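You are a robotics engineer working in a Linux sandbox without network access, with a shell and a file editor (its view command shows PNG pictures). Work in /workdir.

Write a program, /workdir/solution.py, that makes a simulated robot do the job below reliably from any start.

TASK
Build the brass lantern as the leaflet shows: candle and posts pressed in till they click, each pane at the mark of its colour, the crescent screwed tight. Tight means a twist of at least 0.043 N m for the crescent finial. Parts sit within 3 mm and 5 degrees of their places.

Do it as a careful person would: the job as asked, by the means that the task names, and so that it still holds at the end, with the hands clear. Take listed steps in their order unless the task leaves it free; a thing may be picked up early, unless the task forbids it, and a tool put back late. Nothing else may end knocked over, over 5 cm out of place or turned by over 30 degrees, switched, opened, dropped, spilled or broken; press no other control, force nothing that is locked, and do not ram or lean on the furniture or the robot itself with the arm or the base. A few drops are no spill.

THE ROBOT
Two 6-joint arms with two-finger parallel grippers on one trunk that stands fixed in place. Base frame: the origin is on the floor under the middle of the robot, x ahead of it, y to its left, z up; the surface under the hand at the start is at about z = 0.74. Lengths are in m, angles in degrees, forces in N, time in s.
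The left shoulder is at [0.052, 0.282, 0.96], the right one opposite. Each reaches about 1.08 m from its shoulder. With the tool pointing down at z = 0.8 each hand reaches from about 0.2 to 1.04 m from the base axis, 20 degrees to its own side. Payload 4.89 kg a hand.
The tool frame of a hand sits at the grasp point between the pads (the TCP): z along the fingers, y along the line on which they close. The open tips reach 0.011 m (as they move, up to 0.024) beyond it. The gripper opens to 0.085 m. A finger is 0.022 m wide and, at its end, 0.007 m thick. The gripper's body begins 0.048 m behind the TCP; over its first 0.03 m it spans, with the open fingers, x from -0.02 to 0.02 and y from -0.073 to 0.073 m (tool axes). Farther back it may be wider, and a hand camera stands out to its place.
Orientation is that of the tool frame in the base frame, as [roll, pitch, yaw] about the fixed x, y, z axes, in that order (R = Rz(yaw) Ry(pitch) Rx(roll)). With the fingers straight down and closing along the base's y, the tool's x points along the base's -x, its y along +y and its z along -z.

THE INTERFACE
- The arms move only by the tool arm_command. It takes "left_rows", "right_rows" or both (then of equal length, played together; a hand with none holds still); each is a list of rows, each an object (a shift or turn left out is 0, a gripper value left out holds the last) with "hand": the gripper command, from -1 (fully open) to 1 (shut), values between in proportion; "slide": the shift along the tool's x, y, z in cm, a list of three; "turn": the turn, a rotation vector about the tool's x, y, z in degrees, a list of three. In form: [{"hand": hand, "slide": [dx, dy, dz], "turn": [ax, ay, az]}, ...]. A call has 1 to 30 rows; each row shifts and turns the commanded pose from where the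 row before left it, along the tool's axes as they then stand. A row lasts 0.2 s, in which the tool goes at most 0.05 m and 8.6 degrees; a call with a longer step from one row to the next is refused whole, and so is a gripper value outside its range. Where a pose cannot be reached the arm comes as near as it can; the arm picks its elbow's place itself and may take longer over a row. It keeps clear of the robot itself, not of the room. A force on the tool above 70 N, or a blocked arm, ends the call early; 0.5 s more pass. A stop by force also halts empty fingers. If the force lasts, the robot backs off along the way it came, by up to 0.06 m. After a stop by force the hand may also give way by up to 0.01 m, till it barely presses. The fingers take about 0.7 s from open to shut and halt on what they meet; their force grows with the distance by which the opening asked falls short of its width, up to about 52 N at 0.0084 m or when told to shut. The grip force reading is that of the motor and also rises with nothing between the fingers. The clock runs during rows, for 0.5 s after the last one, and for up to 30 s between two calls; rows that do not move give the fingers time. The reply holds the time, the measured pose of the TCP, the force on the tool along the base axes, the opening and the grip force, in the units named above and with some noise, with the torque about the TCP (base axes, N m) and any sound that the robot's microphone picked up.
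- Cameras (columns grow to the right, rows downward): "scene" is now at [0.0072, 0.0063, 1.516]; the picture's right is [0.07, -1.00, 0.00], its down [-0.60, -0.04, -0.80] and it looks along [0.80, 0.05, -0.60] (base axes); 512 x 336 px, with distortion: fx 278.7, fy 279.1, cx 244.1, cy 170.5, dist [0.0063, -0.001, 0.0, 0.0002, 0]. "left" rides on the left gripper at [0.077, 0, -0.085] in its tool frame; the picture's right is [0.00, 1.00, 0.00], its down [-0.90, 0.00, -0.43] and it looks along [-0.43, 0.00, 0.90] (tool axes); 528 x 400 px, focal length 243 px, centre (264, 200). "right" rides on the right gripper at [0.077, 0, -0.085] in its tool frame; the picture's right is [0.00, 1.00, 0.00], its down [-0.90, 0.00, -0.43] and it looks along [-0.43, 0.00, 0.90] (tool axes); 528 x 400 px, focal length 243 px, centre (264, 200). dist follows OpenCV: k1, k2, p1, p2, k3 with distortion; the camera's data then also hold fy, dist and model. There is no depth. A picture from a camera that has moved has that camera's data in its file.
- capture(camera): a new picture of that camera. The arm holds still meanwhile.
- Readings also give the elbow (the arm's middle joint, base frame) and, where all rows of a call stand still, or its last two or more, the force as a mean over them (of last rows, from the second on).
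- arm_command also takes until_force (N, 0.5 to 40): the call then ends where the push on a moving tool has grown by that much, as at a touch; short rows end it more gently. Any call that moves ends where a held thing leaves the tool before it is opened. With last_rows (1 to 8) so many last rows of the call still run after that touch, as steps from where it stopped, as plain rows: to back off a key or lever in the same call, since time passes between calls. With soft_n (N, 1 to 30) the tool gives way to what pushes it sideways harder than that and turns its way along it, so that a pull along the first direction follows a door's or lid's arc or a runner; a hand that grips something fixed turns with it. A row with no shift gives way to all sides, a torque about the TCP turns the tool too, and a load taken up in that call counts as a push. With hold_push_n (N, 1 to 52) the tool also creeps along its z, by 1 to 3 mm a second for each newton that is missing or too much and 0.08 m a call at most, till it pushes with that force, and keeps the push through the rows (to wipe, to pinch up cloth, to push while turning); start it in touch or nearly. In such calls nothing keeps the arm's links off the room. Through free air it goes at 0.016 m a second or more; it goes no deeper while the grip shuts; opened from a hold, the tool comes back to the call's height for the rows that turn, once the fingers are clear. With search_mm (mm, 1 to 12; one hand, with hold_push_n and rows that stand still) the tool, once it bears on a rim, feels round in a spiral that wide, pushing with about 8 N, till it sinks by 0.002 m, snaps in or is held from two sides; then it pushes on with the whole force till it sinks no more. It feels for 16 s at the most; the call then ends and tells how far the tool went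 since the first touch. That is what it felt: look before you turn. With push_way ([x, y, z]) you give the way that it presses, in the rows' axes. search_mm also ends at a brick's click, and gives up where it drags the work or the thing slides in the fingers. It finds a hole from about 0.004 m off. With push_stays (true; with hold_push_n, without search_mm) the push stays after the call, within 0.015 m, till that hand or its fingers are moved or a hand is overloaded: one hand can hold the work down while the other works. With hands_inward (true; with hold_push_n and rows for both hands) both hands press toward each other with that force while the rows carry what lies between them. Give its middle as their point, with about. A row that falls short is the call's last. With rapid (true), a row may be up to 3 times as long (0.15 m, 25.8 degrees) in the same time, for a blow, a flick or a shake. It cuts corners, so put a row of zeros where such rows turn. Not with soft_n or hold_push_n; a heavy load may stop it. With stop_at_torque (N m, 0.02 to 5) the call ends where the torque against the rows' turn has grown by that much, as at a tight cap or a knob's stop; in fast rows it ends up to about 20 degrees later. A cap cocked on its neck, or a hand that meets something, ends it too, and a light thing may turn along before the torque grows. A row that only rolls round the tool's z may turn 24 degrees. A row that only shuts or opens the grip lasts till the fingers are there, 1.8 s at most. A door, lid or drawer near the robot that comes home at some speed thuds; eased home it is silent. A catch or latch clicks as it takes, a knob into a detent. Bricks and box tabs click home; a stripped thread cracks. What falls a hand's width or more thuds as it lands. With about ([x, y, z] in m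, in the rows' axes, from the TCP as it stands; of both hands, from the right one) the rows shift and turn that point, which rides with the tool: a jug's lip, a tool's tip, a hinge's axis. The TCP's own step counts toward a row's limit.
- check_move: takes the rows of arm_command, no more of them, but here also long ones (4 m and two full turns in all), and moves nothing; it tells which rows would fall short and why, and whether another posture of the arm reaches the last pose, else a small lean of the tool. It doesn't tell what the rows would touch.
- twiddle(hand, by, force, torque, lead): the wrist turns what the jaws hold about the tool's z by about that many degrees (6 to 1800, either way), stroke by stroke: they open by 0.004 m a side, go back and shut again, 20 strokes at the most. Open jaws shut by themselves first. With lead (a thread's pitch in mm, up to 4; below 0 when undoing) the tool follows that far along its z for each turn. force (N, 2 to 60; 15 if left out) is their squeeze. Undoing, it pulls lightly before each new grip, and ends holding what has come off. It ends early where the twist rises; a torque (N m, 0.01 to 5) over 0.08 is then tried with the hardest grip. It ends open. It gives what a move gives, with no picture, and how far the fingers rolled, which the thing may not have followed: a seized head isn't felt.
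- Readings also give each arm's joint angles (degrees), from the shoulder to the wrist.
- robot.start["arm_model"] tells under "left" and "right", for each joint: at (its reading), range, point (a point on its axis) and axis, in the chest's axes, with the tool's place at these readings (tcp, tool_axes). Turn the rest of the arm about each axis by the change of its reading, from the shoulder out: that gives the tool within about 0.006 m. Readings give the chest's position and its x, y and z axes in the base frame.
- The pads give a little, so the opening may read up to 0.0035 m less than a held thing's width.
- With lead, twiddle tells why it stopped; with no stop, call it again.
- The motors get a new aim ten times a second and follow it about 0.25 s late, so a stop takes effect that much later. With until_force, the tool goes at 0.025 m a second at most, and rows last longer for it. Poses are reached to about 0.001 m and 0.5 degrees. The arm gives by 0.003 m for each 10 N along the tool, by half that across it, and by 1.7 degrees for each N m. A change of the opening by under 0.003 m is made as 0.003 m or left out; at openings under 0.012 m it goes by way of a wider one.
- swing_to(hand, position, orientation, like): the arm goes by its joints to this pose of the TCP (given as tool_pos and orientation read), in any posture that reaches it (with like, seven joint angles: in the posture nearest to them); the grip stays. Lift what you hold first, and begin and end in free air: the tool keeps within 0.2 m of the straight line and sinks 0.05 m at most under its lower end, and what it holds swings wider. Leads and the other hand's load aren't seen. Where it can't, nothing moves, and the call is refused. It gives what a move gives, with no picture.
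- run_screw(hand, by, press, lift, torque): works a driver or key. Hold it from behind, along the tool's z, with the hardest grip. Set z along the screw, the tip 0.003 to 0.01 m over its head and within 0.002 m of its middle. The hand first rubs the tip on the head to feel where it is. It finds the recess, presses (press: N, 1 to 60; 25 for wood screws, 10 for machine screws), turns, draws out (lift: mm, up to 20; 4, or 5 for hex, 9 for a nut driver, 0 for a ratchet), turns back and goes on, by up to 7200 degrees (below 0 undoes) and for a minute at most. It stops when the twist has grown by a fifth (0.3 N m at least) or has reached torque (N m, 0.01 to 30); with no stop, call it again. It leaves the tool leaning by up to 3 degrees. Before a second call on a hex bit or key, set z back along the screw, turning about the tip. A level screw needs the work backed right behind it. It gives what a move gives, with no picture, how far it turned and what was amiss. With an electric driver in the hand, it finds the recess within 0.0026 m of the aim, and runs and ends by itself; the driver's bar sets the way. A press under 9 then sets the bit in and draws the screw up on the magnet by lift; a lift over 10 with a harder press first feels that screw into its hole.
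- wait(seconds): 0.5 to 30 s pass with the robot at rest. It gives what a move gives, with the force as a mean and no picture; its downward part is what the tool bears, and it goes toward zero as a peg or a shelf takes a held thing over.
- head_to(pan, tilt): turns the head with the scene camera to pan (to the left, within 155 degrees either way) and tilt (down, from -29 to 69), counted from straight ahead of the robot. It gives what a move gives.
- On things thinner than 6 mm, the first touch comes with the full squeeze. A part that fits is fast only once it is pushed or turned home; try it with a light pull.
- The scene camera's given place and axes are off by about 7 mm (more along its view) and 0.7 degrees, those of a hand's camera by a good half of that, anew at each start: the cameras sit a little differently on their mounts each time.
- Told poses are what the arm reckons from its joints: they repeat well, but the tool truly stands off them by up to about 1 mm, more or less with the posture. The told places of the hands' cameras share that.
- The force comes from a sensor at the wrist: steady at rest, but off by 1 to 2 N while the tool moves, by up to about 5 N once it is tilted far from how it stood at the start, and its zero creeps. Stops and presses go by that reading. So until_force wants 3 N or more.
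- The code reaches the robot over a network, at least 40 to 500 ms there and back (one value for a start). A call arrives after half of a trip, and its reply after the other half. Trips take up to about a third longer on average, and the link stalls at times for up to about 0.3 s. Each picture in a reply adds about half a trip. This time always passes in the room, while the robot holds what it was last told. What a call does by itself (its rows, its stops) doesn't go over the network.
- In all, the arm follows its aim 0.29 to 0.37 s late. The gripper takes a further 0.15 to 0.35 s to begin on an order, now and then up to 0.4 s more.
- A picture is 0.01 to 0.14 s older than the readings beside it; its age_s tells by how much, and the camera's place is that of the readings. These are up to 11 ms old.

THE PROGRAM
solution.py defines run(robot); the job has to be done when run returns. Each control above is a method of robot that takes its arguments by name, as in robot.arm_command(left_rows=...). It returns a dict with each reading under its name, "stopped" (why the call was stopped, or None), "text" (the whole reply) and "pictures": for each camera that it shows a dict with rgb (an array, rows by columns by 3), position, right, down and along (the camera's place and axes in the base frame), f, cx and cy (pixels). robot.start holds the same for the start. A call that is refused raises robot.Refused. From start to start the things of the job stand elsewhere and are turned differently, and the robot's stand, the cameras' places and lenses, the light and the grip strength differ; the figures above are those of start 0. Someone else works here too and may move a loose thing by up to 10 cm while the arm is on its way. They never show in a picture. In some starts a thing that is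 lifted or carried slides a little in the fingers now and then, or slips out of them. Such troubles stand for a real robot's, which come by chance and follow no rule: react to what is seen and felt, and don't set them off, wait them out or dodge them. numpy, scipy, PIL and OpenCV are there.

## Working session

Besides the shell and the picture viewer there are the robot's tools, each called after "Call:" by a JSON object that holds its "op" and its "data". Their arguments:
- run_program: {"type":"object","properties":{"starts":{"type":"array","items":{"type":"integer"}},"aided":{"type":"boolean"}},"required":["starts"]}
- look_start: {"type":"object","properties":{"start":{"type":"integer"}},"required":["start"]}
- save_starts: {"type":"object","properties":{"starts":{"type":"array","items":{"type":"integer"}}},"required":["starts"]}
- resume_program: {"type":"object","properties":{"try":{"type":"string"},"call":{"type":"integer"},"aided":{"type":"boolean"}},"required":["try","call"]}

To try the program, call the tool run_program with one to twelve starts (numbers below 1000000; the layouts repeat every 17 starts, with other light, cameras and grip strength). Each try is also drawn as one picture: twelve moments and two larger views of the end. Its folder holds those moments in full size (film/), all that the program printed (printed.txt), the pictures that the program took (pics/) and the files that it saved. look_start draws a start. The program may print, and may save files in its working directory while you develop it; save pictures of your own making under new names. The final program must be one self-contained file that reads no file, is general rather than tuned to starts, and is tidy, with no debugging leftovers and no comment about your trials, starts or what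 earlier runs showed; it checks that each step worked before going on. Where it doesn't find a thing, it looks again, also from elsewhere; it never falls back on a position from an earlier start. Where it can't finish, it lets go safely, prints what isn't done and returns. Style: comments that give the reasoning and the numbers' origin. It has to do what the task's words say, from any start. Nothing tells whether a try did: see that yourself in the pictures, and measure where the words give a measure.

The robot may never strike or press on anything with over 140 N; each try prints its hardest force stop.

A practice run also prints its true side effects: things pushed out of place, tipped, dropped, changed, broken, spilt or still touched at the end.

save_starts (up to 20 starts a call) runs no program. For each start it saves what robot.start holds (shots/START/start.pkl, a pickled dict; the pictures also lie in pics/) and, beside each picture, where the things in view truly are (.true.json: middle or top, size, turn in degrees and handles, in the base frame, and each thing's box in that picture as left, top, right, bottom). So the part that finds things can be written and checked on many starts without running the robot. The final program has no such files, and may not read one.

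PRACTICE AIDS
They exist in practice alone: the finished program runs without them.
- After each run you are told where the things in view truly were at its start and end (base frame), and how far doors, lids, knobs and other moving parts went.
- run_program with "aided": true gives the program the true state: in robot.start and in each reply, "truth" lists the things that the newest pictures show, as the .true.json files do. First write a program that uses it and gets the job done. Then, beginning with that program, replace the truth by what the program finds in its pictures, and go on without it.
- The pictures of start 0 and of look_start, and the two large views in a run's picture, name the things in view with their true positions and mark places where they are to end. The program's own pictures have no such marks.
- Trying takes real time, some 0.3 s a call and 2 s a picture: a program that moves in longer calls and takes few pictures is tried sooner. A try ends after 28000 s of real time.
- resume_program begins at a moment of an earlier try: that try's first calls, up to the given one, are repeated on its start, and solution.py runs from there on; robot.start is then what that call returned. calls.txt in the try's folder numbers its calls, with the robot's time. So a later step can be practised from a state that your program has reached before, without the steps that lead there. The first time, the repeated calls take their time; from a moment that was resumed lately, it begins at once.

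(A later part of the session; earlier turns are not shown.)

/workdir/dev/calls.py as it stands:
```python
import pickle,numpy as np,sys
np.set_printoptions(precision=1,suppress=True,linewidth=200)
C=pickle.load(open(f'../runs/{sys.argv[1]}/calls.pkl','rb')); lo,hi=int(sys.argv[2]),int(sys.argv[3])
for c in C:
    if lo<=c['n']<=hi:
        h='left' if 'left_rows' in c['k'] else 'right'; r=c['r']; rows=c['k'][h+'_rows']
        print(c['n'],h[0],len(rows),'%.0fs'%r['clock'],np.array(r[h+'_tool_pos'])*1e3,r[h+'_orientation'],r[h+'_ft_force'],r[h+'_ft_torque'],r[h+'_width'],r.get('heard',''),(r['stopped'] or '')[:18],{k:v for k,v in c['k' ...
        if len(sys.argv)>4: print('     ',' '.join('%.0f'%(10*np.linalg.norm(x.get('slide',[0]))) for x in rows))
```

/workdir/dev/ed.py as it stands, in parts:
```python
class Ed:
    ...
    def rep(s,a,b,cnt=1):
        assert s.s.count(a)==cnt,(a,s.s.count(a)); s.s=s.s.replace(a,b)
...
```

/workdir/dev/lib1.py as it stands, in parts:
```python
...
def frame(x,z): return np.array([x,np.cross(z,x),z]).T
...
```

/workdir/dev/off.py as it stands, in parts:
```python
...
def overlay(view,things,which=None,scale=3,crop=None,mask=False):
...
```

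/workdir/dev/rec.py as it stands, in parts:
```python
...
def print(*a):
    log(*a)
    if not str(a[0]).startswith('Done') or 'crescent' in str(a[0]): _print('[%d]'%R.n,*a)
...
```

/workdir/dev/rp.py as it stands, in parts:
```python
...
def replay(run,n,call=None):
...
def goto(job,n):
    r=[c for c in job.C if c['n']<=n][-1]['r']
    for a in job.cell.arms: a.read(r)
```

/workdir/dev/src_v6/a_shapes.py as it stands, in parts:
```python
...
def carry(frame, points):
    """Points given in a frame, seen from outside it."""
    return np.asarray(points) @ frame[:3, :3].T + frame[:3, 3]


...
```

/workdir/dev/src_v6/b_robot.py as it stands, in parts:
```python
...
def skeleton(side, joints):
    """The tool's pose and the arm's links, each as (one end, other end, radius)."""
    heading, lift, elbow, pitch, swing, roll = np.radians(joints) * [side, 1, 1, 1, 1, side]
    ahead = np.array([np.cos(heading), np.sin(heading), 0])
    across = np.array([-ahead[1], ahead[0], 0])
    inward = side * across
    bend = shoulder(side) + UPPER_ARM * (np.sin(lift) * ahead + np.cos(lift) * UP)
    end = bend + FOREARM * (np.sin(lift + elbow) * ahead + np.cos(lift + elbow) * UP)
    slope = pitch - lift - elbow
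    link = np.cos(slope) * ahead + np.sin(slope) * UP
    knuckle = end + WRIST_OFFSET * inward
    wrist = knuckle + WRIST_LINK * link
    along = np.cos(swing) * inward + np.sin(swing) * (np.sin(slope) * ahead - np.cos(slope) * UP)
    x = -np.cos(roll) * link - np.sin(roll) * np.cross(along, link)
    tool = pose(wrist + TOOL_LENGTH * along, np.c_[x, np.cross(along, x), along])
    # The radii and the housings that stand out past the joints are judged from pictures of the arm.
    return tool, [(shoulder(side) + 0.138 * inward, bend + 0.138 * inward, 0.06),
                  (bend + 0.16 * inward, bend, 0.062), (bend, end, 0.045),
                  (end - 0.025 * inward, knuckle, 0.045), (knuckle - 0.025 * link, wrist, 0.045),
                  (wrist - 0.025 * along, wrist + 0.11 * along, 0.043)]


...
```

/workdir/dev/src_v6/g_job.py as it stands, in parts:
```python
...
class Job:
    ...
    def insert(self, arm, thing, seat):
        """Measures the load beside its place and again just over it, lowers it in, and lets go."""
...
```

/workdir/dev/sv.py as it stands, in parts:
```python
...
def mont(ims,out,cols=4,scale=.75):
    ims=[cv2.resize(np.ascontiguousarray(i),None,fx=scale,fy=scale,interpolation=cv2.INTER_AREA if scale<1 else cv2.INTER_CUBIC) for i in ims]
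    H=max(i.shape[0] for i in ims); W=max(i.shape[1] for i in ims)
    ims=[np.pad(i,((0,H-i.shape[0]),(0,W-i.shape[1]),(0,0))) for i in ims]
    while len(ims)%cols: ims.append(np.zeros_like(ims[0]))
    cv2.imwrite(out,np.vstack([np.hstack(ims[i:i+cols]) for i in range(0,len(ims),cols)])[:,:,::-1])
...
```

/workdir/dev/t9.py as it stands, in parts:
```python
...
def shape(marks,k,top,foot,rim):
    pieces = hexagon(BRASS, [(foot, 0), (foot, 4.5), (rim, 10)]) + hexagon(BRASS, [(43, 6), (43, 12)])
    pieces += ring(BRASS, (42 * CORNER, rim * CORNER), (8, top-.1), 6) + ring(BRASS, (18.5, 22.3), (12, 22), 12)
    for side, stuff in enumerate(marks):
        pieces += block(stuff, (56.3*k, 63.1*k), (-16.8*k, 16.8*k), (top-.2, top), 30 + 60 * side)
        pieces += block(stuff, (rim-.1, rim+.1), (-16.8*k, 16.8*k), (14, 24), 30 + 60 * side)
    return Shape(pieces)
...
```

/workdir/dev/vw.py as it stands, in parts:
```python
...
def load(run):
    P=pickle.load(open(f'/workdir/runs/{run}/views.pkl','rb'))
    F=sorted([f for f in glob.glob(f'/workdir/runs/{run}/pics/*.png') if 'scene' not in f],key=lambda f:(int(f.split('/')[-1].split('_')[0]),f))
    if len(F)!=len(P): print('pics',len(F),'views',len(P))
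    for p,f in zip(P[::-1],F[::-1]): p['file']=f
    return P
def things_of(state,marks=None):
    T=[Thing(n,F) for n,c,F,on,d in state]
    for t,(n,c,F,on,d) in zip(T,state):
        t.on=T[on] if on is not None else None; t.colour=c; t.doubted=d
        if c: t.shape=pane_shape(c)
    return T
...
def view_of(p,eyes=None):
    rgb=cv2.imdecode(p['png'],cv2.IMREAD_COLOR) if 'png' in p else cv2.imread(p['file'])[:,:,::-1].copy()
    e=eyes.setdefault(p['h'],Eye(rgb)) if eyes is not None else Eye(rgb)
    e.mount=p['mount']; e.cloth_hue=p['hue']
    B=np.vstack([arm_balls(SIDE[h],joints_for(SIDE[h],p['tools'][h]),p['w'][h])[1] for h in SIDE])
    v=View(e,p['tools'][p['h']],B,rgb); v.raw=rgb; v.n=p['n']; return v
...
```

```bash
cd /workdir; grep -l "leant" runs/*/log.txt; for r in 121 87; do grep "leant" runs/028_start$r/log.txt | cut -c1-200; done; grep -B8 -m1 "leant" runs/028_start121/log.txt | cut -c1-200; cd dev; python calls.py 028_start121 640 664; python - <<'E'
import pickle
C=pickle.load(open('/workdir/runs/028_start121/calls.pkl','rb'))
for c in C:
    if c['n'] in (653,654,655,660): print({k:v for k,v in c['r'].items() if 'force' not in k and 'torque' not in k and 'chest' not in k})
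E
```

```text
runs/028_start121/log.txt
runs/028_start87/log.txt
[654 1229s] ODD {'the left forearm leant on something, up to 24 N': ''}
[655 1231s] ODD {'the left forearm leant on something, up to 29 N': ''}
[656 1235s] ODD {'the left forearm leant on something, up to 28 N': ''}
[657 1236s] ODD {'the left forearm leant on something, up to 23 N': ''}
[658 1238s] ODD {'the left forearm leant on something, up to 23 N': ''}
[659 1254s] ODD {'the left forearm leant on something, up to 16 N': ''}
[656 1358s] ODD {'the left forearm leant on something, up to 32 N': '', 'hardest press of base, trunk or arm so far': '32 N'}
[657 1361s] ODD {'the left forearm leant on something, up to 32 N': '', 'hardest press of base, trunk or arm so far': '32 N'}
[621 1166s]  measure True rough [-0.  -0.2  0.4 -0.7  0.1  0.1] base [ 0.1 -0.6  0.1] 257/0.75 258/0.76 257/0.76 259/0.09 258/0.75 258/0.76 223/0.11 262/0.23 218/0.10 276/0.12 [('base', 458, 0.68)] tr
[625 1176s]  measure True fine [-0.3  0.2 -0.4  0.1  0.   0. ] base [0.5 0.  0. ] 130/0.56 [('base', 577, 0.68)] truth (array([-0.5, -0.9, -0.4]), 1)
[633 1190s]  press (np.True_, False) start [-0.4  0.5] (-0.3 0.7 0.2|-1 -0 6) (-0.9 0.9 0.3|-1 -0 4)
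[638 1197s]  check dome [[('dome', 94, 0.57), ('base', 624, 0.75)]] truth (array([ 0.3, -0.5,  0.9]), 0)
[638 1197s] Done: dome.
[638 1197s] cpu 159 mem 224
[646 1212s] pick finial right tilt 2 w 22.7 [] F [-0.2  0.2 -1.1]
[651 1224s]  measure True rough [ 0.2 -1.   0.3 -2.3 -1.6 -0.6] base [-0.  0. -0.] 66/0.58 61/0.57 59/0.06 55/0.09 63/0.59 56/0.59 69/0.30 59/0.41 73/0.21 57/0.33 [] truth (array([ 0.8, -0.1, -0.1]), 
[654 1229s] ODD {'the left forearm leant on something, up to 24 N': ''}
640 r 9 1203s [ 680.9 -108.3  819.8] [-180.0, 2.2, -75.4] [-0.4, 0.2, -0.9] [-0.04, -0.03, 0.01] 0.0344   {}
642 r 1 1204s [ 681.4 -108.3  810.2] [180.0, 2.1, -75.3] [0.2, 0.5, 0.1] [-0.07, 0.05, 0.02] 0.0344   {}
643 r 8 1206s [ 680.9 -107.3  770.8] [180.0, 2.1, -75.3] [-0.2, 0.1, 0.0] [-0.03, -0.01, 0.01] 0.0344   {'until_force': 4}
644 r 3 1208s [ 681.1 -107.3  765.3] [179.9, 1.6, -75.3] [-0.2, 0.2, -0.3] [-0.02, -0.02, 0.01] 0.0344   {'until_force': 4}
645 r 1 1210s [ 681.1 -107.3  765.3] [179.9, 1.6, -75.3] [0.0, 0.2, 0.0] [-0.03, -0.02, 0.0] 0.0227   {}
646 r 6 1212s [ 681.4 -107.5  795.4] [179.9, 1.6, -75.3] [-0.2, 0.2, -1.1] [-0.04, -0.02, 0.0] 0.0227   {}
647 r 16 1218s [ 691.4 -230.   835.1] [-149.3, 47.8, -66.5] [-2.3, 0.0, 0.8] [-0.17, -0.12, -0.16] 0.0227   {}
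648 l 1 1220s [677.  115.7 982. ] [179.6, 35.7, 125.2] [1.5, -2.0, 0.3] [0.24, 0.2, -0.04] 0.0237   {}
649 l 15 1224s [ 674.7 -144.4  883.8] [-128.2, 20.1, 179.6] [2.2, -1.5, 0.9] [0.19, 0.23, -0.25] 0.0237   {}
652 l 1 1225s [ 674.1 -150.5  875.8] [-125.3, 21.2, -179.0] [2.5, -1.3, 0.7] [0.15, 0.25, -0.31] 0.0237   {}
653 l 8 1228s [ 683.  -182.2  855.5] [-125.3, 21.7, -179.1] [2.7, -1.2, 0.0] [0.05, 0.24, -0.33] 0.0237   {'until_force': 4}
654 l 4 1229s [ 685.1 -185.6  852.3] [-125.3, 21.3, -179.0] [2.7, -2.2, 0.8] [0.22, 0.26, -0.3] 0.0237   {'until_force': 4}
655 l 1 1231s [ 685.3 -185.8  853.1] [-125.2, 21.5, -178.9] [2.4, -1.5, 0.6] [0.13, 0.26, -0.32] 0.004   {}
656 r 10 1235s [ 692.  -229.7  834.2] [-149.1, 47.8, -66.3] [-1.8, 0.0, 1.3] [-0.18, -0.09, -0.13] 0.0275   {}
657 r 1 1236s [ 691.5 -229.6  834.7] [-149.1, 47.7, -66.3] [-2.2, 0.2, 1.6] [-0.22, -0.12, -0.17] 0.0384   {}
658 r 5 1238s [ 679.9 -273.2  865.8] [-149.1, 47.8, -66.3] [-2.2, 0.7, 1.1] [-0.22, -0.12, -0.18] 0.0384   {}
659 l 30 1254s [714.5  -7.1 956.4] [-166.7, -8.1, -85.0] [0.4, -1.8, -0.4] [0.25, 0.05, 0.03] 0.004   {}
660 l 16 1258s [ 656.5  145.1 1005.2] [179.7, 0.3, -54.7] [0.5, -1.1, -0.3] [0.14, 0.04, -0.03] 0.004   {}
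661 r 15 1262s [ 558.8   42.2 1099.4] [179.9, 34.9, -150.2] [-0.9, -0.5, 0.7] [0.0, -0.06, 0.04] 0.0384   {}
662 r 1 1264s [ 558.8   42.2 1099.3] [179.9, 34.9, -150.2] [-0.9, -0.5, 0.7] [-0.01, -0.05, 0.03] 0.0848   {}
{'stopped': None, 'clock': 1227.7, 'left_tool_pos': [0.683, -0.1822, 0.8555], 'left_orientation': [-125.3, 21.7, -179.1], 'left_width': 0.0237, 'left_joint angles': [24.5, 55.2, 0.0, 82.1, 182.7, 49.8, 31.4], 'left_elbow': [0.3749, 0.269, 1.2018], 'right_tool_pos': [0.6915, -0.2298, 0.8351], 'right_orientation': [-149.4, 47.8, -66.5], 'right_width': 0.0227, 'right_joint angles': [-13.4, 36.6, 0.0, 110.9, 149.9, 35.4, -111.8], 'right_elbow': [0.308, -0.472, 1.3011], "left joints allow a turn about the tool's z of": [200.0, -140.0], 'head pan, tilt': [-1.5, 42.6]}
{'stopped': None, 'clock': 1229.2, 'left_tool_pos': [0.6851, -0.1856, 0.8523], 'left_orientation': [-125.3, 21.3, -179.0], 'left_width': 0.0237, 'left_joint angles': [24.6, 55.9, 0.0, 81.1, 182.2, 49.8, 31.8], 'left_elbow': [0.3771, 0.2669, 1.198], 'right_tool_pos': [0.6909, -0.2297, 0.8356], 'right_orientation': [-149.3, 47.7, -66.5], 'right_width': 0.0227, 'right_joint angles': [-13.4, 36.6, 0.0, 110.9, 149.9, 35.4, -111.8], 'right_elbow': [0.308, -0.472, 1.3011], "left joints allow a turn about the tool's z of": [200.0, -140.0], 'the left forearm leant on something, up to 24 N': '', 'head pan, tilt': [-1.5, 42.6]}
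{'stopped': None, 'clock': 1230.8, 'left_tool_pos': [0.6853, -0.1858, 0.8531], 'left_orientation': [-125.2, 21.5, -178.9], 'left_width': 0.004, 'left_joint angles': [24.6, 56.0, 0.0, 81.0, 182.4, 49.8, 31.8], 'left_elbow': [0.3771, 0.2669, 1.198], 'right_tool_pos': [0.6908, -0.2297, 0.8359], 'right_orientation': [-149.2, 47.8, -66.4], 'right_width': 0.0227, 'right_joint angles': [-13.4, 36.6, 0.0, 110.9, 149.9, 35.3, -111.9], 'right_elbow': [0.308, -0.472, 1.3011], "left joints allow a turn about the tool's z of": [200.0, -140.0], 'the left forearm leant on something, up to 29 N': '', 'head pan, tilt': [-1.5, 42.6]}
{'stopped': None, 'clock': 1257.5, 'left_tool_pos': [0.6565, 0.1451, 1.0052], 'left_orientation': [179.7, 0.3, -54.7], 'left_width': 0.004, 'left_joint angles': [12.9, 23.1, 0.0, 82.2, 104.9, 89.9, 138.2], 'left_elbow': [0.221, 0.3762, 1.351], 'right_tool_pos': [0.6803, -0.2734, 0.8655], 'right_orientation': [-149.1, 47.8, -66.3], 'right_width': 0.0384, 'right_joint angles': [-18.0, 30.8, 0.0, 112.1, 138.9, 35.3, -119.8], 'right_elbow': [0.269, -0.481, 1.3251], "left joints allow a turn about the tool's z of": [310.0, -30.0], 'head pan, tilt': [-1.5, 42.6]}
```

```bash
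cd /workdir/dev; export OMP_NUM_THREADS=1 OPENBLAS_NUM_THREADS=1; cat > t43.py <<'E'
from rp import *
np.set_printoptions(precision=3,suppress=True)
for run,ns in(('028_start121',(649,652,653,654,655,658)),('028_start87',(650,653,654,655,656,657,658))):
    job=replay(run,ns[0]+2); c=job.cell; L,R=c.arms; print(run,job.base.frame[:3,3])
    pts=[(t.name,cKDTree(carry(t.frame,t.shape.skin))) for t in c.things if t.name!='finial']
    for n in ns:
        goto(job,n); tool,links=skeleton(-1,L.joints); out=[]
        for a,b,r in links[1:]:
            P=a+np.linspace(0,1,30)[:,None]*(b-a); d,nm=min((T.query(P)[0].min(),nm) for nm,T in pts); out.append('%s %.0f'%(nm,(d-r)*1e3))
        r=[x for x in job.C if x['n']<=n][-1]['r']
        print(n,L.joints.round(),out,links[2][1],[k for k in r if 'leant' in k])
E
python t43.py; grep -A8 "\[659" ../runs/028_start121/log.txt | cut -c1-220;  grep -B3 -A6 -m1 "leant" ../runs/028_start87/log.txt | cut -c1-220; grep -v ODD ../runs/028_start87/log.txt | tail -12 | cut -c1-200; ls ../runs/028_start121/film
```

```text
028_start121 [0.703 0.08  0.74 ]
649 [ 22.  48.  88. 176.  49.  27.] ['dome 444', 'crown 84', 'dome 77', 'dome 75', 'dome 69'] [0.604 0.199 0.96 ] []
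652 [ 22.  50.  88. 182.  48.  30.] ['dome 428', 'crown 66', 'crown 60', 'crown 64', 'dome 63'] [0.604 0.197 0.937] []
653 [ 24.  55.  82. 183.  50.  31.] ['dome 396', 'crown 27', 'crown 27', 'crown 46', 'dome 63'] [0.62  0.165 0.914] []
654 [ 25.  56.  81. 182.  50.  32.] ['dome 391', 'crown 22', 'crown 22', 'crown 43', 'dome 62'] [0.623 0.162 0.912] ['the left forearm leant on something, up to 24 N']
655 [ 25.  56.  81. 183.  50.  32.] ['dome 391', 'crown 22', 'crown 22', 'crown 43', 'dome 62'] [0.623 0.162 0.911] ['the left forearm leant on something, up to 29 N']
658 [ 25.  56.  81. 183.  50.  32.] ['dome 391', 'crown 22', 'crown 22', 'crown 43', 'dome 62'] [0.623 0.162 0.911] ['the left forearm leant on something, up to 23 N']
028_start87 [0.703 0.08  0.74 ]
650 [ -7.   1. 107. 108.  90.  -7.] ['crown 718', 'crown 517', 'dome 434', 'dome 397', 'dome 325'] [0.437 0.464 1.261] []
653 [ 22.  48.  89. 177.  50.  28.] ['dome 446', 'crown 84', 'dome 78', 'dome 77', 'dome 71'] [0.602 0.198 0.96 ] []
654 [ 22.  51.  87. 180.  47.  28.] ['dome 427', 'crown 67', 'crown 60', 'dome 60', 'dome 57'] [0.608 0.199 0.939] []
655 [ 24.  55.  82. 181.  48.  31.] ['dome 395', 'crown 27', 'crown 26', 'crown 42', 'dome 57'] [0.624 0.168 0.916] []
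656 [ 24.  56.  81. 180.  48.  31.] ['dome 392', 'crown 24', 'crown 23', 'crown 40', 'dome 56'] [0.627 0.166 0.915] ['the left forearm leant on something, up to 32 N']
657 [ 21.  49.  89. 180.  46.  28.] ['dome 435', 'crown 78', 'crown 68', 'dome 62', 'dome 56'] [0.605 0.208 0.945] ['the left forearm leant on something, up to 32 N']
658 [ 21.  49.  89. 180.  46.  28.] ['dome 435', 'crown 77', 'crown 68', 'dome 62', 'dome 57'] [0.605 0.208 0.945] []
[659 1254s] ODD {'the left forearm leant on something, up to 16 N': ''}
[664 1264s]  measure True rough [ 0.1  0.   0.3  0.   1.1 -0. ] base [ 1.5 -2.6 -0.4] 40/0.82 40/0.82 37/0.85 42/0.48 41/0.82 40/0.83 33/0.23 41/0.84 26/0.29 73/0.26 [('base', 419, 0.87)] truth None
[668 1274s]  measure True fine [-0.5 -0.   0.2 -0.   0.1 -0. ] base [0.1 0.5 0. ] 17/0.84 [('base', 456, 0.77)] truth None
[675 1284s]  press (np.True_, False) start [ 0.5 -0.3] (0.6 0.1 -0.4|-1 1 3)
[732 1414s] STOP stopped in row 10 (left hand): the torque grew by the amount asked; the commanded pose is now the measured one
[737 1422s]  tight True 0.23 0.9727
[742 1428s]  check finial [[('finial', 60, 0.79), ('base', 446, 0.83)]] truth (array([0.4, 0.2, 0.4]), 0)
[742 1428s] Done: crescent.
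[742 1428s] cpu 178 mem 224
[640 1321s] cpu 175 mem 328
[648 1338s] pick finial right tilt 2 w 22.8 [] F [-0.3 -0.7 -0.9]
[653 1352s]  measure True rough [ 0.4 -0.2  0.8 -2.5 -0.1 -0.2] base [0. 0. 0.] 61/0.60 64/0.58 54/0.10 56/0.12 65/0.56 64/0.56 64/0.29 57/0.46 69/0.18 56/0.33 [] truth None
[656 1358s] ODD {'the left forearm leant on something, up to 32 N': '', 'hardest press of base, trunk or arm so far': '32 N'}
[657 1361s] ODD {'the left forearm leant on something, up to 32 N': '', 'hardest press of base, trunk or arm so far': '32 N'}
[657 1361s]  close finial False [(24.0, [0.0, 2.0, 0.7]), (24.0, [-0.2, 1.9, 0.9]), (24.0, [0.3, 1.2, 0.7])]
[657 1361s] Trying again: the left hand missed the finial.
[658 1364s] ODD {'hardest press of base, trunk or arm so far': '32 N'}
[659 1368s] ODD {'hardest press of base, trunk or arm so far': '32 N'}
[661 1368s]  measure True rough [-0.7  0.5 -0.3 -0.1  0.2  1.9] base [0. 0. 0.] 73/0.55 71/0.55 77/0.28 86/0.02 77/0.51 79/0.55 81/0.28 75/0.55 105/0.15 70/0.31 [] truth None
[657 1361s]  close finial False [(24.0, [0.0, 2.0, 0.7]), (24.0, [-0.2, 1.9, 0.9]), (24.0, [0.3, 1.2, 0.7])]
[657 1361s] Trying again: the left hand missed the finial.
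[661 1368s]  measure True rough [-0.7  0.5 -0.3 -0.1  0.2  1.9] base [0. 0. 0.] 73/0.55 71/0.55 77/0.28 86/0.02 77/0.51 79/0.55 81/0.28 75/0.55 105/0.15 70/0.31 [] truth None
[665 1376s]  close finial True [(24.0, [-2.4, -0.4, 2.0]), (24.0, [-2.2, -0.4, 2.0]), (4.0, [-1.9, -0.1, 2.1])]
[674 1406s]  measure True rough [ 0.5  0.1  0.4  0.  -0.3 -0. ] base [ 0.4 -0.2 -0.4] 39/0.87 39/0.89 40/0.86 51/0.32 39/0.89 38/0.87 44/0.86 37/0.88 21/0.30 32/0.83 [('base', 420, 0.71)] truth None
[678 1417s]  measure True fine [-0.3  0.   0.1 -0.   0.  -0. ] base [0.2 0.5 0.1] 24/0.65 [('base', 468, 0.67)] truth None
[685 1429s]  press (np.True_, False) start [-0.3  0. ] (0.2 -0.2 -0.7|0 -0 2)
[742 1570s] STOP stopped in row 10 (left hand): the torque grew by the amount asked; the commanded pose is now the measured one
[750 1583s]  tight True 0.3 0.9728
[755 1590s]  check finial [[('finial', 60, 0.48), ('base', 454, 0.68)]] truth None
[755 1590s] Done: crescent.
[755 1590s] cpu 192 mem 328
00_0s.png
01_50s.png
02_101s.png
03_153s.png
04_223s.png
05_353s.png
06_490s.png
07_748s.png
08_878s.png
09_1030s.png
10_1270s.png
11_1435s.png
```

```bash
cd /workdir/dev; export OMP_NUM_THREADS=1 OPENBLAS_NUM_THREADS=1; cat > t44.py <<'E'
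from rp import *
P=load('028_start121'); ims=[]
for p in P:
    if 649<p['n']<=651 or 662<p['n']<=664:
        v=view_of(p); im=cv2.resize(v.raw,None,fx=1.5,fy=1.5,interpolation=cv2.INTER_CUBIC); m=cv2.resize(np.isfinite(v.robot_depth).astype(np.uint8),None,fx=1.5,fy=1.5)
        cs,_=cv2.findContours(m,cv2.RETR_LIST,cv2.CHAIN_APPROX_NONE); im=np.ascontiguousarray(im); cv2.drawContours(im,cs,-1,(255,0,255),1); ims.append(im[::-1,::-1]); print(p['n'],p['h'])
mont(ims,'/workdir/view/a.png',2,1)
E
python t44.py
```

```text
650 left
651 right
663 left
664 right
```

View /workdir/view/a.png

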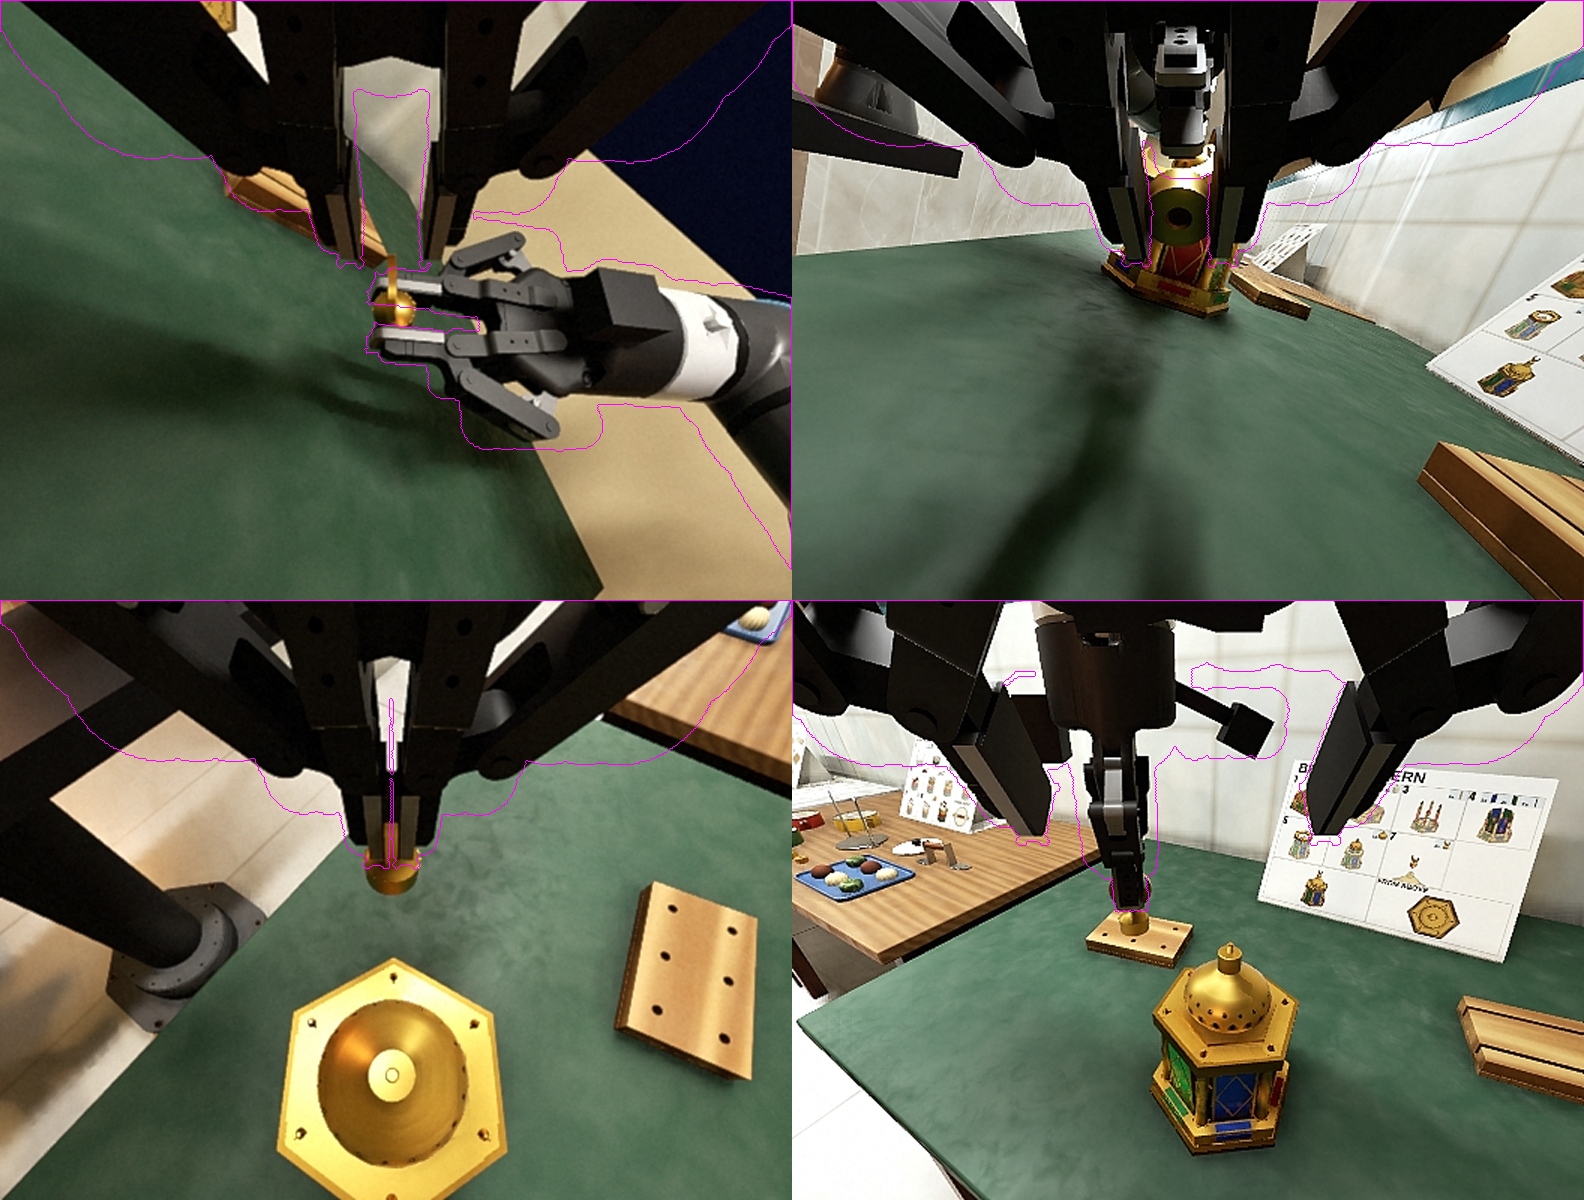

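View /workdir/runs/028_start121/film/10_1270s.png

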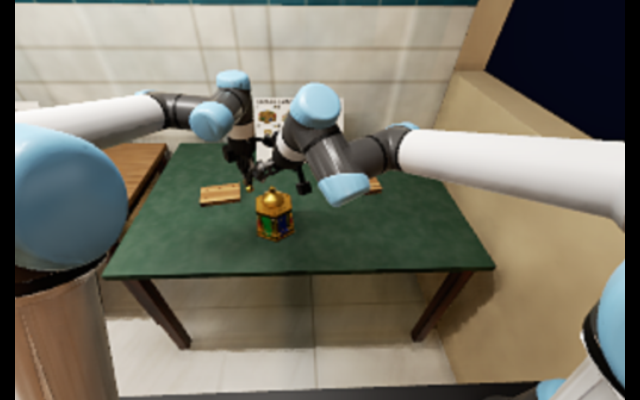

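```bash
cd /workdir; for r in 98 105 107; do grep -B2 -A6 "grip missed" runs/028_start$r/log.txt | cut -c1-260; echo; done; cd dev; python calls.py 028_start98 530 538;  python calls.py 028_start105 503 511; python calls.py 028_start107 27 33
```

```text
[528 1072s] cpu 132 mem 195
[537 1094s]  close crown False [(0.0, [0.4, -0.4, -0.2]), (42.3, [0.1, -0.3, -0.5]), (42.3, [0.0, -0.3, -1.2])]
[537 1094s] Trying again: the grip missed the crown.
[547 1117s] search crown [975.7  96.  747. ] [(496, 0.91), (478, 0.84), (470, 0.84), (0, 0.0)]
[547 1117s] choose crown  [975.8  95.9 747. ] axis [0.0, -0.0, 1.0] [(493, 0.91), (491, 0.76), (201, 0.07), (203, 0.06), (213, 0.1), (205, 0.1), (200, 0.06), (198, 0.07), (205, 0.08), (201, 0.08)] truth (array([ 0.2,  0.1, -0. ]), 0)
[556 1138s] pick crown left tilt 12 w 25.9 [] F [-0.1 -0.6 -2. ]
[559 1149s]  measure True rough [ 0.4  0.1  0.5  0.3 -1.   0.1] base [ 0.6  0.8 -0. ] 212/0.71 213/0.71 283/0.40 284/0.37 213/0.70 216/0.69 212/0.70 216/0.43 209/0.18 190/0.19 [('base', 643, 0.44)] truth (array([ 1.2, -0.3, -0.9]), 0)
[563 1158s]  measure True fine [ 0.1  0.   0.1  0.2  0.5 -0. ] base [ 0.7 -0.7 -0.3] 210/0.76 [('base', 673, 0.48)] truth (array([-0.1, -1.1, -0.7]), 1)
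[570 1172s]  press (np.True_, False) start [0.6 0.4] (-0.6 0.5 1.1|0 -0 2)

[501 935s] cpu 144 mem 191
[510 953s]  close crown False [(0.0, [-0.4, 1.0, 1.0]), (42.2, [-0.4, 1.4, 0.7]), (42.2, [-0.6, 1.3, 0.5])]
[510 953s] Trying again: the grip missed the crown.
[522 979s] search crown [942.2 -54.8 747. ] [(725, 0.85), (736, 0.83), (715, 0.84), (0, 0.0)]
[522 979s] choose crown  [942.3 -54.9 747. ] axis [-0.0, -0.0, 1.0] [(726, 0.85), (708, 0.73), (231, 0.06), (245, 0.06), (285, 0.05), (248, 0.06), (234, 0.06), (231, 0.05), (247, 0.04), (236, 0.04)] truth (array([ 1.7,  0.9, -0. ]), 0)
[530 993s] pick crown right tilt 0 w 26.1 [] F [ 0.3  0.1 -0.6]
[533 1003s]  measure True rough [-0.   0.3  1.6  0.  -0.2  0. ] base [-0.6  0.1 -0.3] 239/0.69 239/0.66 224/0.34 200/0.11 240/0.69 239/0.69 239/0.59 282/0.45 161/0.17 207/0.25 [('base', 270, 0.29)] truth (array([ 0.6,  1. , -0.7]), 0)
[537 1010s]  measure True fine [-0.1 -0.   0.1 -0.  -0.  -0. ] base [ 0.3 -0.   0.1] 239/0.62 [('base', 279, 0.37)] truth (array([ 0.7,  0.3, -1.4]), 0)
[545 1023s]  press (np.True_, False) start [0.  0.3] (-0.4 0.1 1.7|-0 -0 3) (-0.4 0.1 1.7|-1 0 2)

[26 41s] survey [('base', 2292, 0.77), ('post rack', 2151, 0.77), ('pane rack', 2127, 0.72), ('crown', 878, 0.92), ('dome', 312, 0.91), ('candle', 453, 0.9), ('finial', 382, 0.83)] [array([-1.2, -1.2, -5.7, -0.1, -0.1,  0.1]), array([ 1. ,  0.7,  2.1,  0.1, -0
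[32 67s]  close base False [(54.4, [-0.4, -0.2, 0.5]), (54.4, [-0.9, 0.3, 0.7]), (54.4, [-0.5, 0.5, 0.1])]
[32 67s] Trying again: the grip missed the base.
[42 86s] search base [810.1 -60.8 754. ] [(1141, 0.86), (1144, 0.86), (1145, 0.86), (1161, 0.83)]
[50 102s] pick base right tilt 1 w 45.2 [] F [ -1.1   0.4 -11.1]
[58 118s] moved base [723. -24. 754.]
[81 160s] calib [[('base', 1734, 0.87)], [('base', 1819, 0.82)]] [array([-2.2,  0.5, -7. ,  0.1, -0.2,  0.2]), array([ 1.6,  1.3,  1.7,  0.3, -0. , -0.1])] base [722.6 -24.6 754. ] (array([ 0.4, -0.4, -0. ]), 0)
[81 160s] Done: base.
[81 160s] cpu 20 mem 219

530 l 27 1082s [941.3 186.7 820.6] [-179.8, 0.1, 98.7] [-0.2, 0.2, -0.4] [-0.06, -0.01, 0.01] 0.042   {}
532 l 1 1083s [941.4 187.3 810.5] [179.7, -0.3, 98.8] [-0.1, -0.3, -0.6] [0.04, -0.01, 0.01] 0.042   {}
533 l 8 1086s [940.9 186.3 771.4] [-179.8, 0.2, 98.8] [-0.3, -0.7, -0.3] [0.08, -0.04, 0.0] 0.042   {'until_force': 4}
534 l 3 1087s [940.4 187.2 765.1] [179.8, 0.2, 98.8] [0.2, -1.0, -0.6] [0.14, 0.04, -0.01] 0.042   {'until_force': 4}
535 l 1 1089s [940.5 187.2 765.5] [179.8, 0.2, 98.8] [0.4, -0.4, -0.2] [0.05, 0.07, -0.01] 0.0   {}
536 l 1 1091s [940.5 187.2 765.5] [179.8, 0.2, 98.8] [0.1, -0.3, -0.5] [0.01, 0.01, 0.0] 0.0423   {}
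537 l 11 1094s [940.5 187.2 820.4] [179.8, 0.2, 98.8] [0.0, -0.3, -1.2] [0.02, 0.0, -0.03] 0.0423   {}
538 l 17 1099s [ 550.7  341.5 1021.3] [179.7, -0.2, 179.9] [0.3, -0.4, -0.9] [0.06, 0.06, -0.01] 0.0423   {}
503 l 14 942s [939.9  59.6 816.4] [180.0, -23.7, 26.1] [-0.9, 0.9, 0.4] [-0.11, -0.05, -0.06] 0.0422   {}
505 l 1 943s [943.7  62.1 809.6] [179.9, -23.7, 26.7] [0.1, 0.6, 0.4] [-0.05, 0.06, -0.01] 0.0422   {}
506 l 8 945s [958.8  69.3 773.2] [-179.9, -24.2, 26.2] [-0.5, 0.9, 1.2] [-0.11, 0.04, -0.04] 0.0422   {'until_force': 4}
507 l 3 946s [960.3  70.  767.8] [-179.9, -24.2, 26.2] [-0.1, 1.5, 1.1] [-0.2, 0.06, -0.05] 0.0422   {'until_force': 4}
508 l 1 948s [960.2  70.2 767.6] [-179.9, -24.2, 26.6] [-0.4, 1.0, 1.0] [-0.13, 0.03, -0.05] 0.0   {}
509 l 1 950s [960.2  70.2 767.5] [-179.9, -24.2, 26.6] [-0.4, 1.4, 0.7] [-0.18, 0.0, -0.07] 0.0422   {}
510 l 12 953s [939.5  59.6 818.2] [-179.9, -24.2, 26.6] [-0.6, 1.3, 0.5] [-0.15, -0.02, -0.07] 0.0422   {}
511 l 25 959s [ 550.7  341.5 1019.9] [-179.8, 0.1, 179.9] [0.9, 0.7, 0.2] [-0.08, 0.15, 0.01] 0.0422   {}
27 r 1 57s [ 838.6 -202.1 1034.5] [-179.9, 0.0, -80.0] [-0.5, 0.0, 0.3] [-0.01, -0.09, 0.0] 0.0544   {}
28 r 7 60s [885.7 -70.3 828.9] [180.0, -0.1, -59.9] [-0.2, 0.1, 0.2] [-0.03, -0.03, -0.01] 0.0544   {}
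30 r 1 61s [885.6 -70.3 820.2] [179.9, -0.1, -60.0] [-0.4, -0.2, 0.5] [0.0, -0.06, 0.01] 0.0544   {}
31 r 8 64s [887.  -70.3 788. ] [179.8, 0.0, -60.4] [-0.9, 0.3, 0.7] [-0.09, -0.05, 0.0] 0.0544  stopped in row 8 ( {'until_force': 4}
32 r 11 67s [886.  -70.  842.9] [179.9, -0.1, -60.5] [-0.5, 0.5, 0.1] [-0.09, -0.08, -0.03] 0.0544   {}
33 r 21 72s [ 551.1 -342.2 1019.6] [179.7, 0.2, -179.8] [-0.2, 0.7, 0.4] [-0.11, -0.03, -0.01] 0.0544   {}
```

```bash
cd /workdir/dev; export OMP_NUM_THREADS=1 OPENBLAS_NUM_THREADS=1; cat > t45.py <<'E'
from rp import *
ims=[]
for run,n in(('028_start98',531),('028_start105',504),('028_start107',29)):
    p=[p for p in load(run) if p['n']==n][0]; v=view_of(p); ims.append(overlay(v,things_of(p['state']),None,1))
mont(ims,'/workdir/view/a.png',3,1)
E
python t45.py
```

```text
(no output)
```

View /workdir/view/a.png

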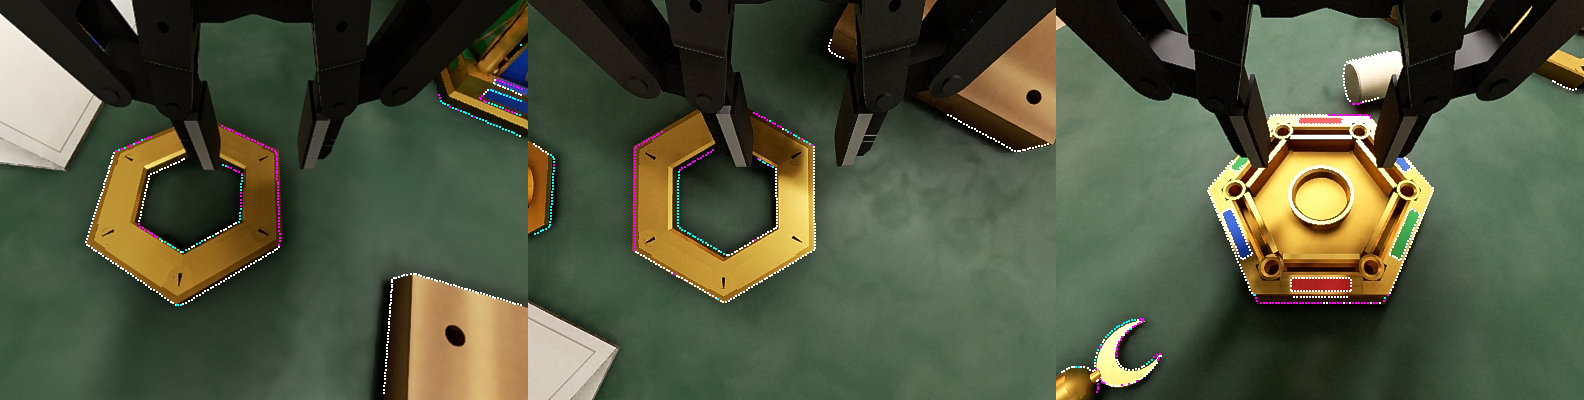

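```bash
cd /workdir; python - <<'E'
import sys; sys.path.insert(0,'dev')
from ed import Ed
with Ed('src/b_robot.py') as e:
    e.rep("""    # The radii and the housings that stand out past the joints are judged from pictures of the arm.
""","""    # The radii and the housings that stand out past the joints are judged from pictures of the arm. The forearm
    # is given more: it bears on things as far as 0.07 m beyond the wrist's first axis.
""")
    e.rep("(bend, end, 0.045),","(bend, end + 0.04 * (end - bend), 0.06),")
E
cd dev; export OMP_NUM_THREADS=1 OPENBLAS_NUM_THREADS=1; (python plan.py 0 1 2 3 4 5 6 7 8 > /tmp/plan1.txt 2>&1 &) ; sleep 4; (python plan.py 9 10 11 12 13 14 15 16 > /tmp/plan2.txt 2>&1 &); sleep 570; cat /tmp/plan1.txt /tmp/plan2.txt | cut -c1-120
```

```text
== layout 0 [('base', [0.86, -0.03]), ('post rack', [0.82, 0.28]), ('pane rack', [0.86, -0.27]), ('crown', [0.99, 0.15])
  hand over candle
  hand over finial
clock 1016 calls 412 pics 0 unseated: [] base [ 0.681 -0.024]
cpu 88
== layout 1 [('base', [0.86, 0.01]), ('post rack', [0.84, 0.29]), ('pane rack', [0.8, -0.21]), ('crown', [0.99, 0.22]), 
  hand over candle
  hand over finial
clock 1033 calls 421 pics 0 unseated: [] base [0.681 0.018]
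cpu 99
== layout 2 [('base', [0.84, -0.03]), ('post rack', [0.88, 0.32]), ('pane rack', [0.93, -0.26]), ('crown', [1.02, 0.14])
  hand over candle
!! released in the air pane (np.float64(-0.0042662027870625), False)
Trying again: the pane had to be moved to where it can be gripped well.
!! released in the air pane (np.float64(-0.004266163447511772), False)
Trying again: the pane had to be moved to where it can be gripped well.
!! released in the air pane (np.float64(-0.00426620989723373), False)
Trying again: the pane had to be moved to where it can be gripped well.
  hand over finial
clock 1136 calls 451 pics 0 unseated: [] base [0.702 0.081]
cpu 112
== layout 3 [('base', [0.91, -0.18]), ('post rack', [0.81, 0.13]), ('pane rack', [0.9, -0.45]), ('crown', [0.99, 0.03]),
  hand over candle
  hand over finial
clock 1050 calls 415 pics 0 unseated: [] base [0.618 0.081]
cpu 127
== layout 4 [('base', [0.76, -0.08]), ('post rack', [0.78, 0.26]), ('pane rack', [0.81, -0.31]), ('crown', [0.95, 0.19])
  hand over candle
  hand over finial
clock 1016 calls 410 pics 0 unseated: [] base [ 0.702 -0.024]
cpu 82
== layout 9 [('base', [0.86, -0.05]), ('post rack', [0.89, 0.29]), ('pane rack', [0.86, -0.28]), ('crown', [1.03, 0.11])
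  hand over candle
  hand over finial
clock 1024 calls 408 pics 0 unseated: [] base [ 0.702 -0.066]
cpu 83
== layout 10 [('base', [0.84, -0.03]), ('post rack', [0.84, 0.31]), ('pane rack', [0.9, -0.24]), ('crown', [1.01, 0.16])
  hand over candle
  hand over finial
clock 1033 calls 414 pics 0 unseated: [] base [ 0.702 -0.108]
cpu 92
== layout 11 [('base', [0.77, 0.04]), ('post rack', [0.86, 0.39]), ('pane rack', [0.86, -0.19]), ('crown', [1.0, 0.25]),
  hand over candle
  hand over finial
clock 1039 calls 413 pics 0 unseated: [] base [0.702 0.081]
cpu 101
== layout 12 [('base', [0.89, -0.02]), ('post rack', [0.93, 0.3]), ('pane rack', [0.86, -0.25]), ('crown', [1.01, 0.11])
  hand over candle
  hand over finial
clock 1042 calls 410 pics 0 unseated: [] base [ 0.639 -0.129]
cpu 100
== layout 13 [('base', [0.86, 0.01]), ('post rack', [0.81, 0.32]), ('pane rack', [0.84, -0.28]), ('crown', [0.99, 0.19])
  hand over candle
  hand over finial
clock 1040 calls 424 pics 0 unseated: [] base [ 0.702 -0.003]
cpu 86
Traceback (most recent call last):
  File "/workdir/dev/plan.py", line 43, in <module>
    t=time.time(); r=Fake(int(i)); print('== layout',i,[(o.name,o.frame[:2,3].round(2).tolist()) for o in r.things[:7]])
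                     ~~~~^^^^^^^^
  File "/workdir/dev/fake.py", line 19, in __init__
    s.things=layout(i); s.base=s.things[0]; s.clock=0; s.calls=0; s.pics=0; s.events=events; s.turned=0; s.worst={}
             ~~~~~~^^^
  File "/workdir/dev/plan.py", line 6, in synth
    if seed<17: return _layout(seed)
                       ~~~~~~~^^^^^^
  File "/workdir/dev/fake.py", line 11, in layout
    L=pickle.load(open(f,'rb')); out=[]
                  ~~~~^^^^^^^^
FileNotFoundError: [Errno 2] No such file or directory: 'layouts/14.pkl'
```

```bash
cd /workdir; python - <<'E'
import pickle,glob,numpy as np
for f in sorted(glob.glob('runs/02[78]_*/calls.pkl')):
    C=pickle.load(open(f,'rb'))
    idx=[i for i,c in enumerate(C) if c['r']['stopped'] and 'torque grew' in c['r']['stopped']]
    if not idx: continue
    h='left' if 'left_rows' in C[idx[-1]]['k'] else 'right'
    print(f[5:17],len(idx),[C[i]['r'][h+'_ft_torque'][2] for i in range(idx[-1]-3,min(len(C),idx[-1]+14))])
E
grep -il crack runs/*/log.txt
```

```text
027_start101 1 [0.0, -0.01, -0.02, -0.08, -0.04, -0.01, 0.02, 0.03, 0.06, 0.17, -0.01, -0.01, -0.02, -0.02, -0.01]
027_start88/ 1 [0.01, 0.01, 0.02, -0.04, -0.02, 0.02, 0.03, 0.07, 0.14, 0.02, 0.01, 0.0, 0.02, 0.01]
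027_start89/ 1 [-0.01, -0.01, 0.0, 0.01, 0.01, 0.03, 0.25, 0.0, 0.0, -0.01, 0.01, 0.0]
027_start91/ 1 [0.04, 0.02, 0.02, 0.0, 0.03, 0.06, 0.05, 0.06, 0.08, 0.13, 0.19, 0.03, 0.04, 0.01, 0.02, 0.03]
027_start92/ 1 [0.04, 0.04, 0.02, 0.02, 0.03, 0.07, 0.15, 0.51, 0.03, 0.04, 0.03, 0.04, 0.03]
027_start93/ 1 [0.0, -0.01, -0.01, -0.07, -0.02, 0.01, 0.01, 0.02, 0.07, 0.26, -0.02, -0.03, -0.03, -0.01, -0.01]
027_start94/ 1 [0.01, 0.0, -0.02, -0.03, -0.02, 0.0, 0.01, 0.03, 0.05, 0.08, 0.15, 0.01, 0.02, -0.02, -0.03, -0.02]
027_start95/ 1 [0.0, 0.0, 0.0, -0.04, -0.03, 0.01, -0.01, 0.01, 0.07, 0.06, 0.08, 0.37, 0.0, 0.0, -0.01, -0.01, -0.01]
027_start96/ 1 [0.05, 0.06, 0.06, 0.15, 0.15, 0.41, 0.05, 0.04, 0.05, 0.06, 0.06]
027_start97/ 1 [0.03, 0.03, 0.02, 0.0, 0.0, 0.05, 0.06, 0.05, 0.08, 0.09, 0.33, 0.02, 0.02, 0.02, 0.02, 0.02]
028_start100 1 [0.03, 0.02, 0.03, -0.04, -0.05, 0.0, 0.02, 0.03, 0.02, 0.06, 0.09, 0.0, 0.0, 0.0, 0.01, 0.01]
028_start102 1 [0.0, 0.02, 0.01, -0.02, 0.04, 0.06, 0.17, 0.0, 0.0, 0.0, 0.0, -0.01]
028_start103 1 [-0.01, 0.0, -0.01, -0.05, -0.03, 0.0, 0.01, 0.0, 0.05, 0.06, 0.07, 0.05, 0.1, 0.0, 0.0, 0.0, -0.01]
028_start104 1 [-0.02, -0.02, -0.02, -0.05, -0.04, -0.01, 0.01, 0.01, 0.06, 0.05, 0.05, 0.05, 0.04, 0.03, 0.05, 0.22, -0.03]
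028_start105 1 [0.01, 0.02, 0.01, -0.01, 0.01, 0.03, 0.04, 0.03, 0.09, 0.09, 0.39, 0.01, 0.01, 0.01, 0.0, 0.02]
028_start107 1 [-0.02, -0.02, -0.02, -0.06, -0.04, 0.02, 0.03, 0.02, 0.02, 0.06, 0.06, 0.23, 0.02, 0.01, -0.02, 0.0, 0.0]
028_start109 1 [0.03, 0.03, 0.05, 0.0, 0.05, 0.06, 0.15, 0.17, 0.04, 0.04, 0.01, 0.03, 0.03]
028_start121 1 [-0.02, -0.02, -0.02, -0.06, -0.04, 0.02, 0.04, 0.02, 0.23, -0.03, -0.03, -0.03, -0.02, -0.01]
028_start87/ 1 [-0.01, 0.0, -0.01, -0.04, -0.03, 0.01, 0.02, 0.01, 0.01, 0.05, 0.08, 0.3, 0.0, -0.01, -0.01, 0.01, 0.0]
028_start90/ 1 [0.01, 0.0, -0.01, -0.01, 0.0, 0.03, 0.22, 0.0, 0.0, 0.01, 0.0, 0.01]
028_start98/ 1 [0.02, 0.01, 0.01, -0.04, -0.02, 0.02, 0.05, 0.29, -0.01, 0.0, -0.01, 0.02, 0.0]
028_start99/ 1 [-0.01, 0.0, -0.01, -0.09, -0.07, 0.0, 0.01, 0.03, 0.05, -0.01, -0.01, -0.02, 0.0, 0.01]
```

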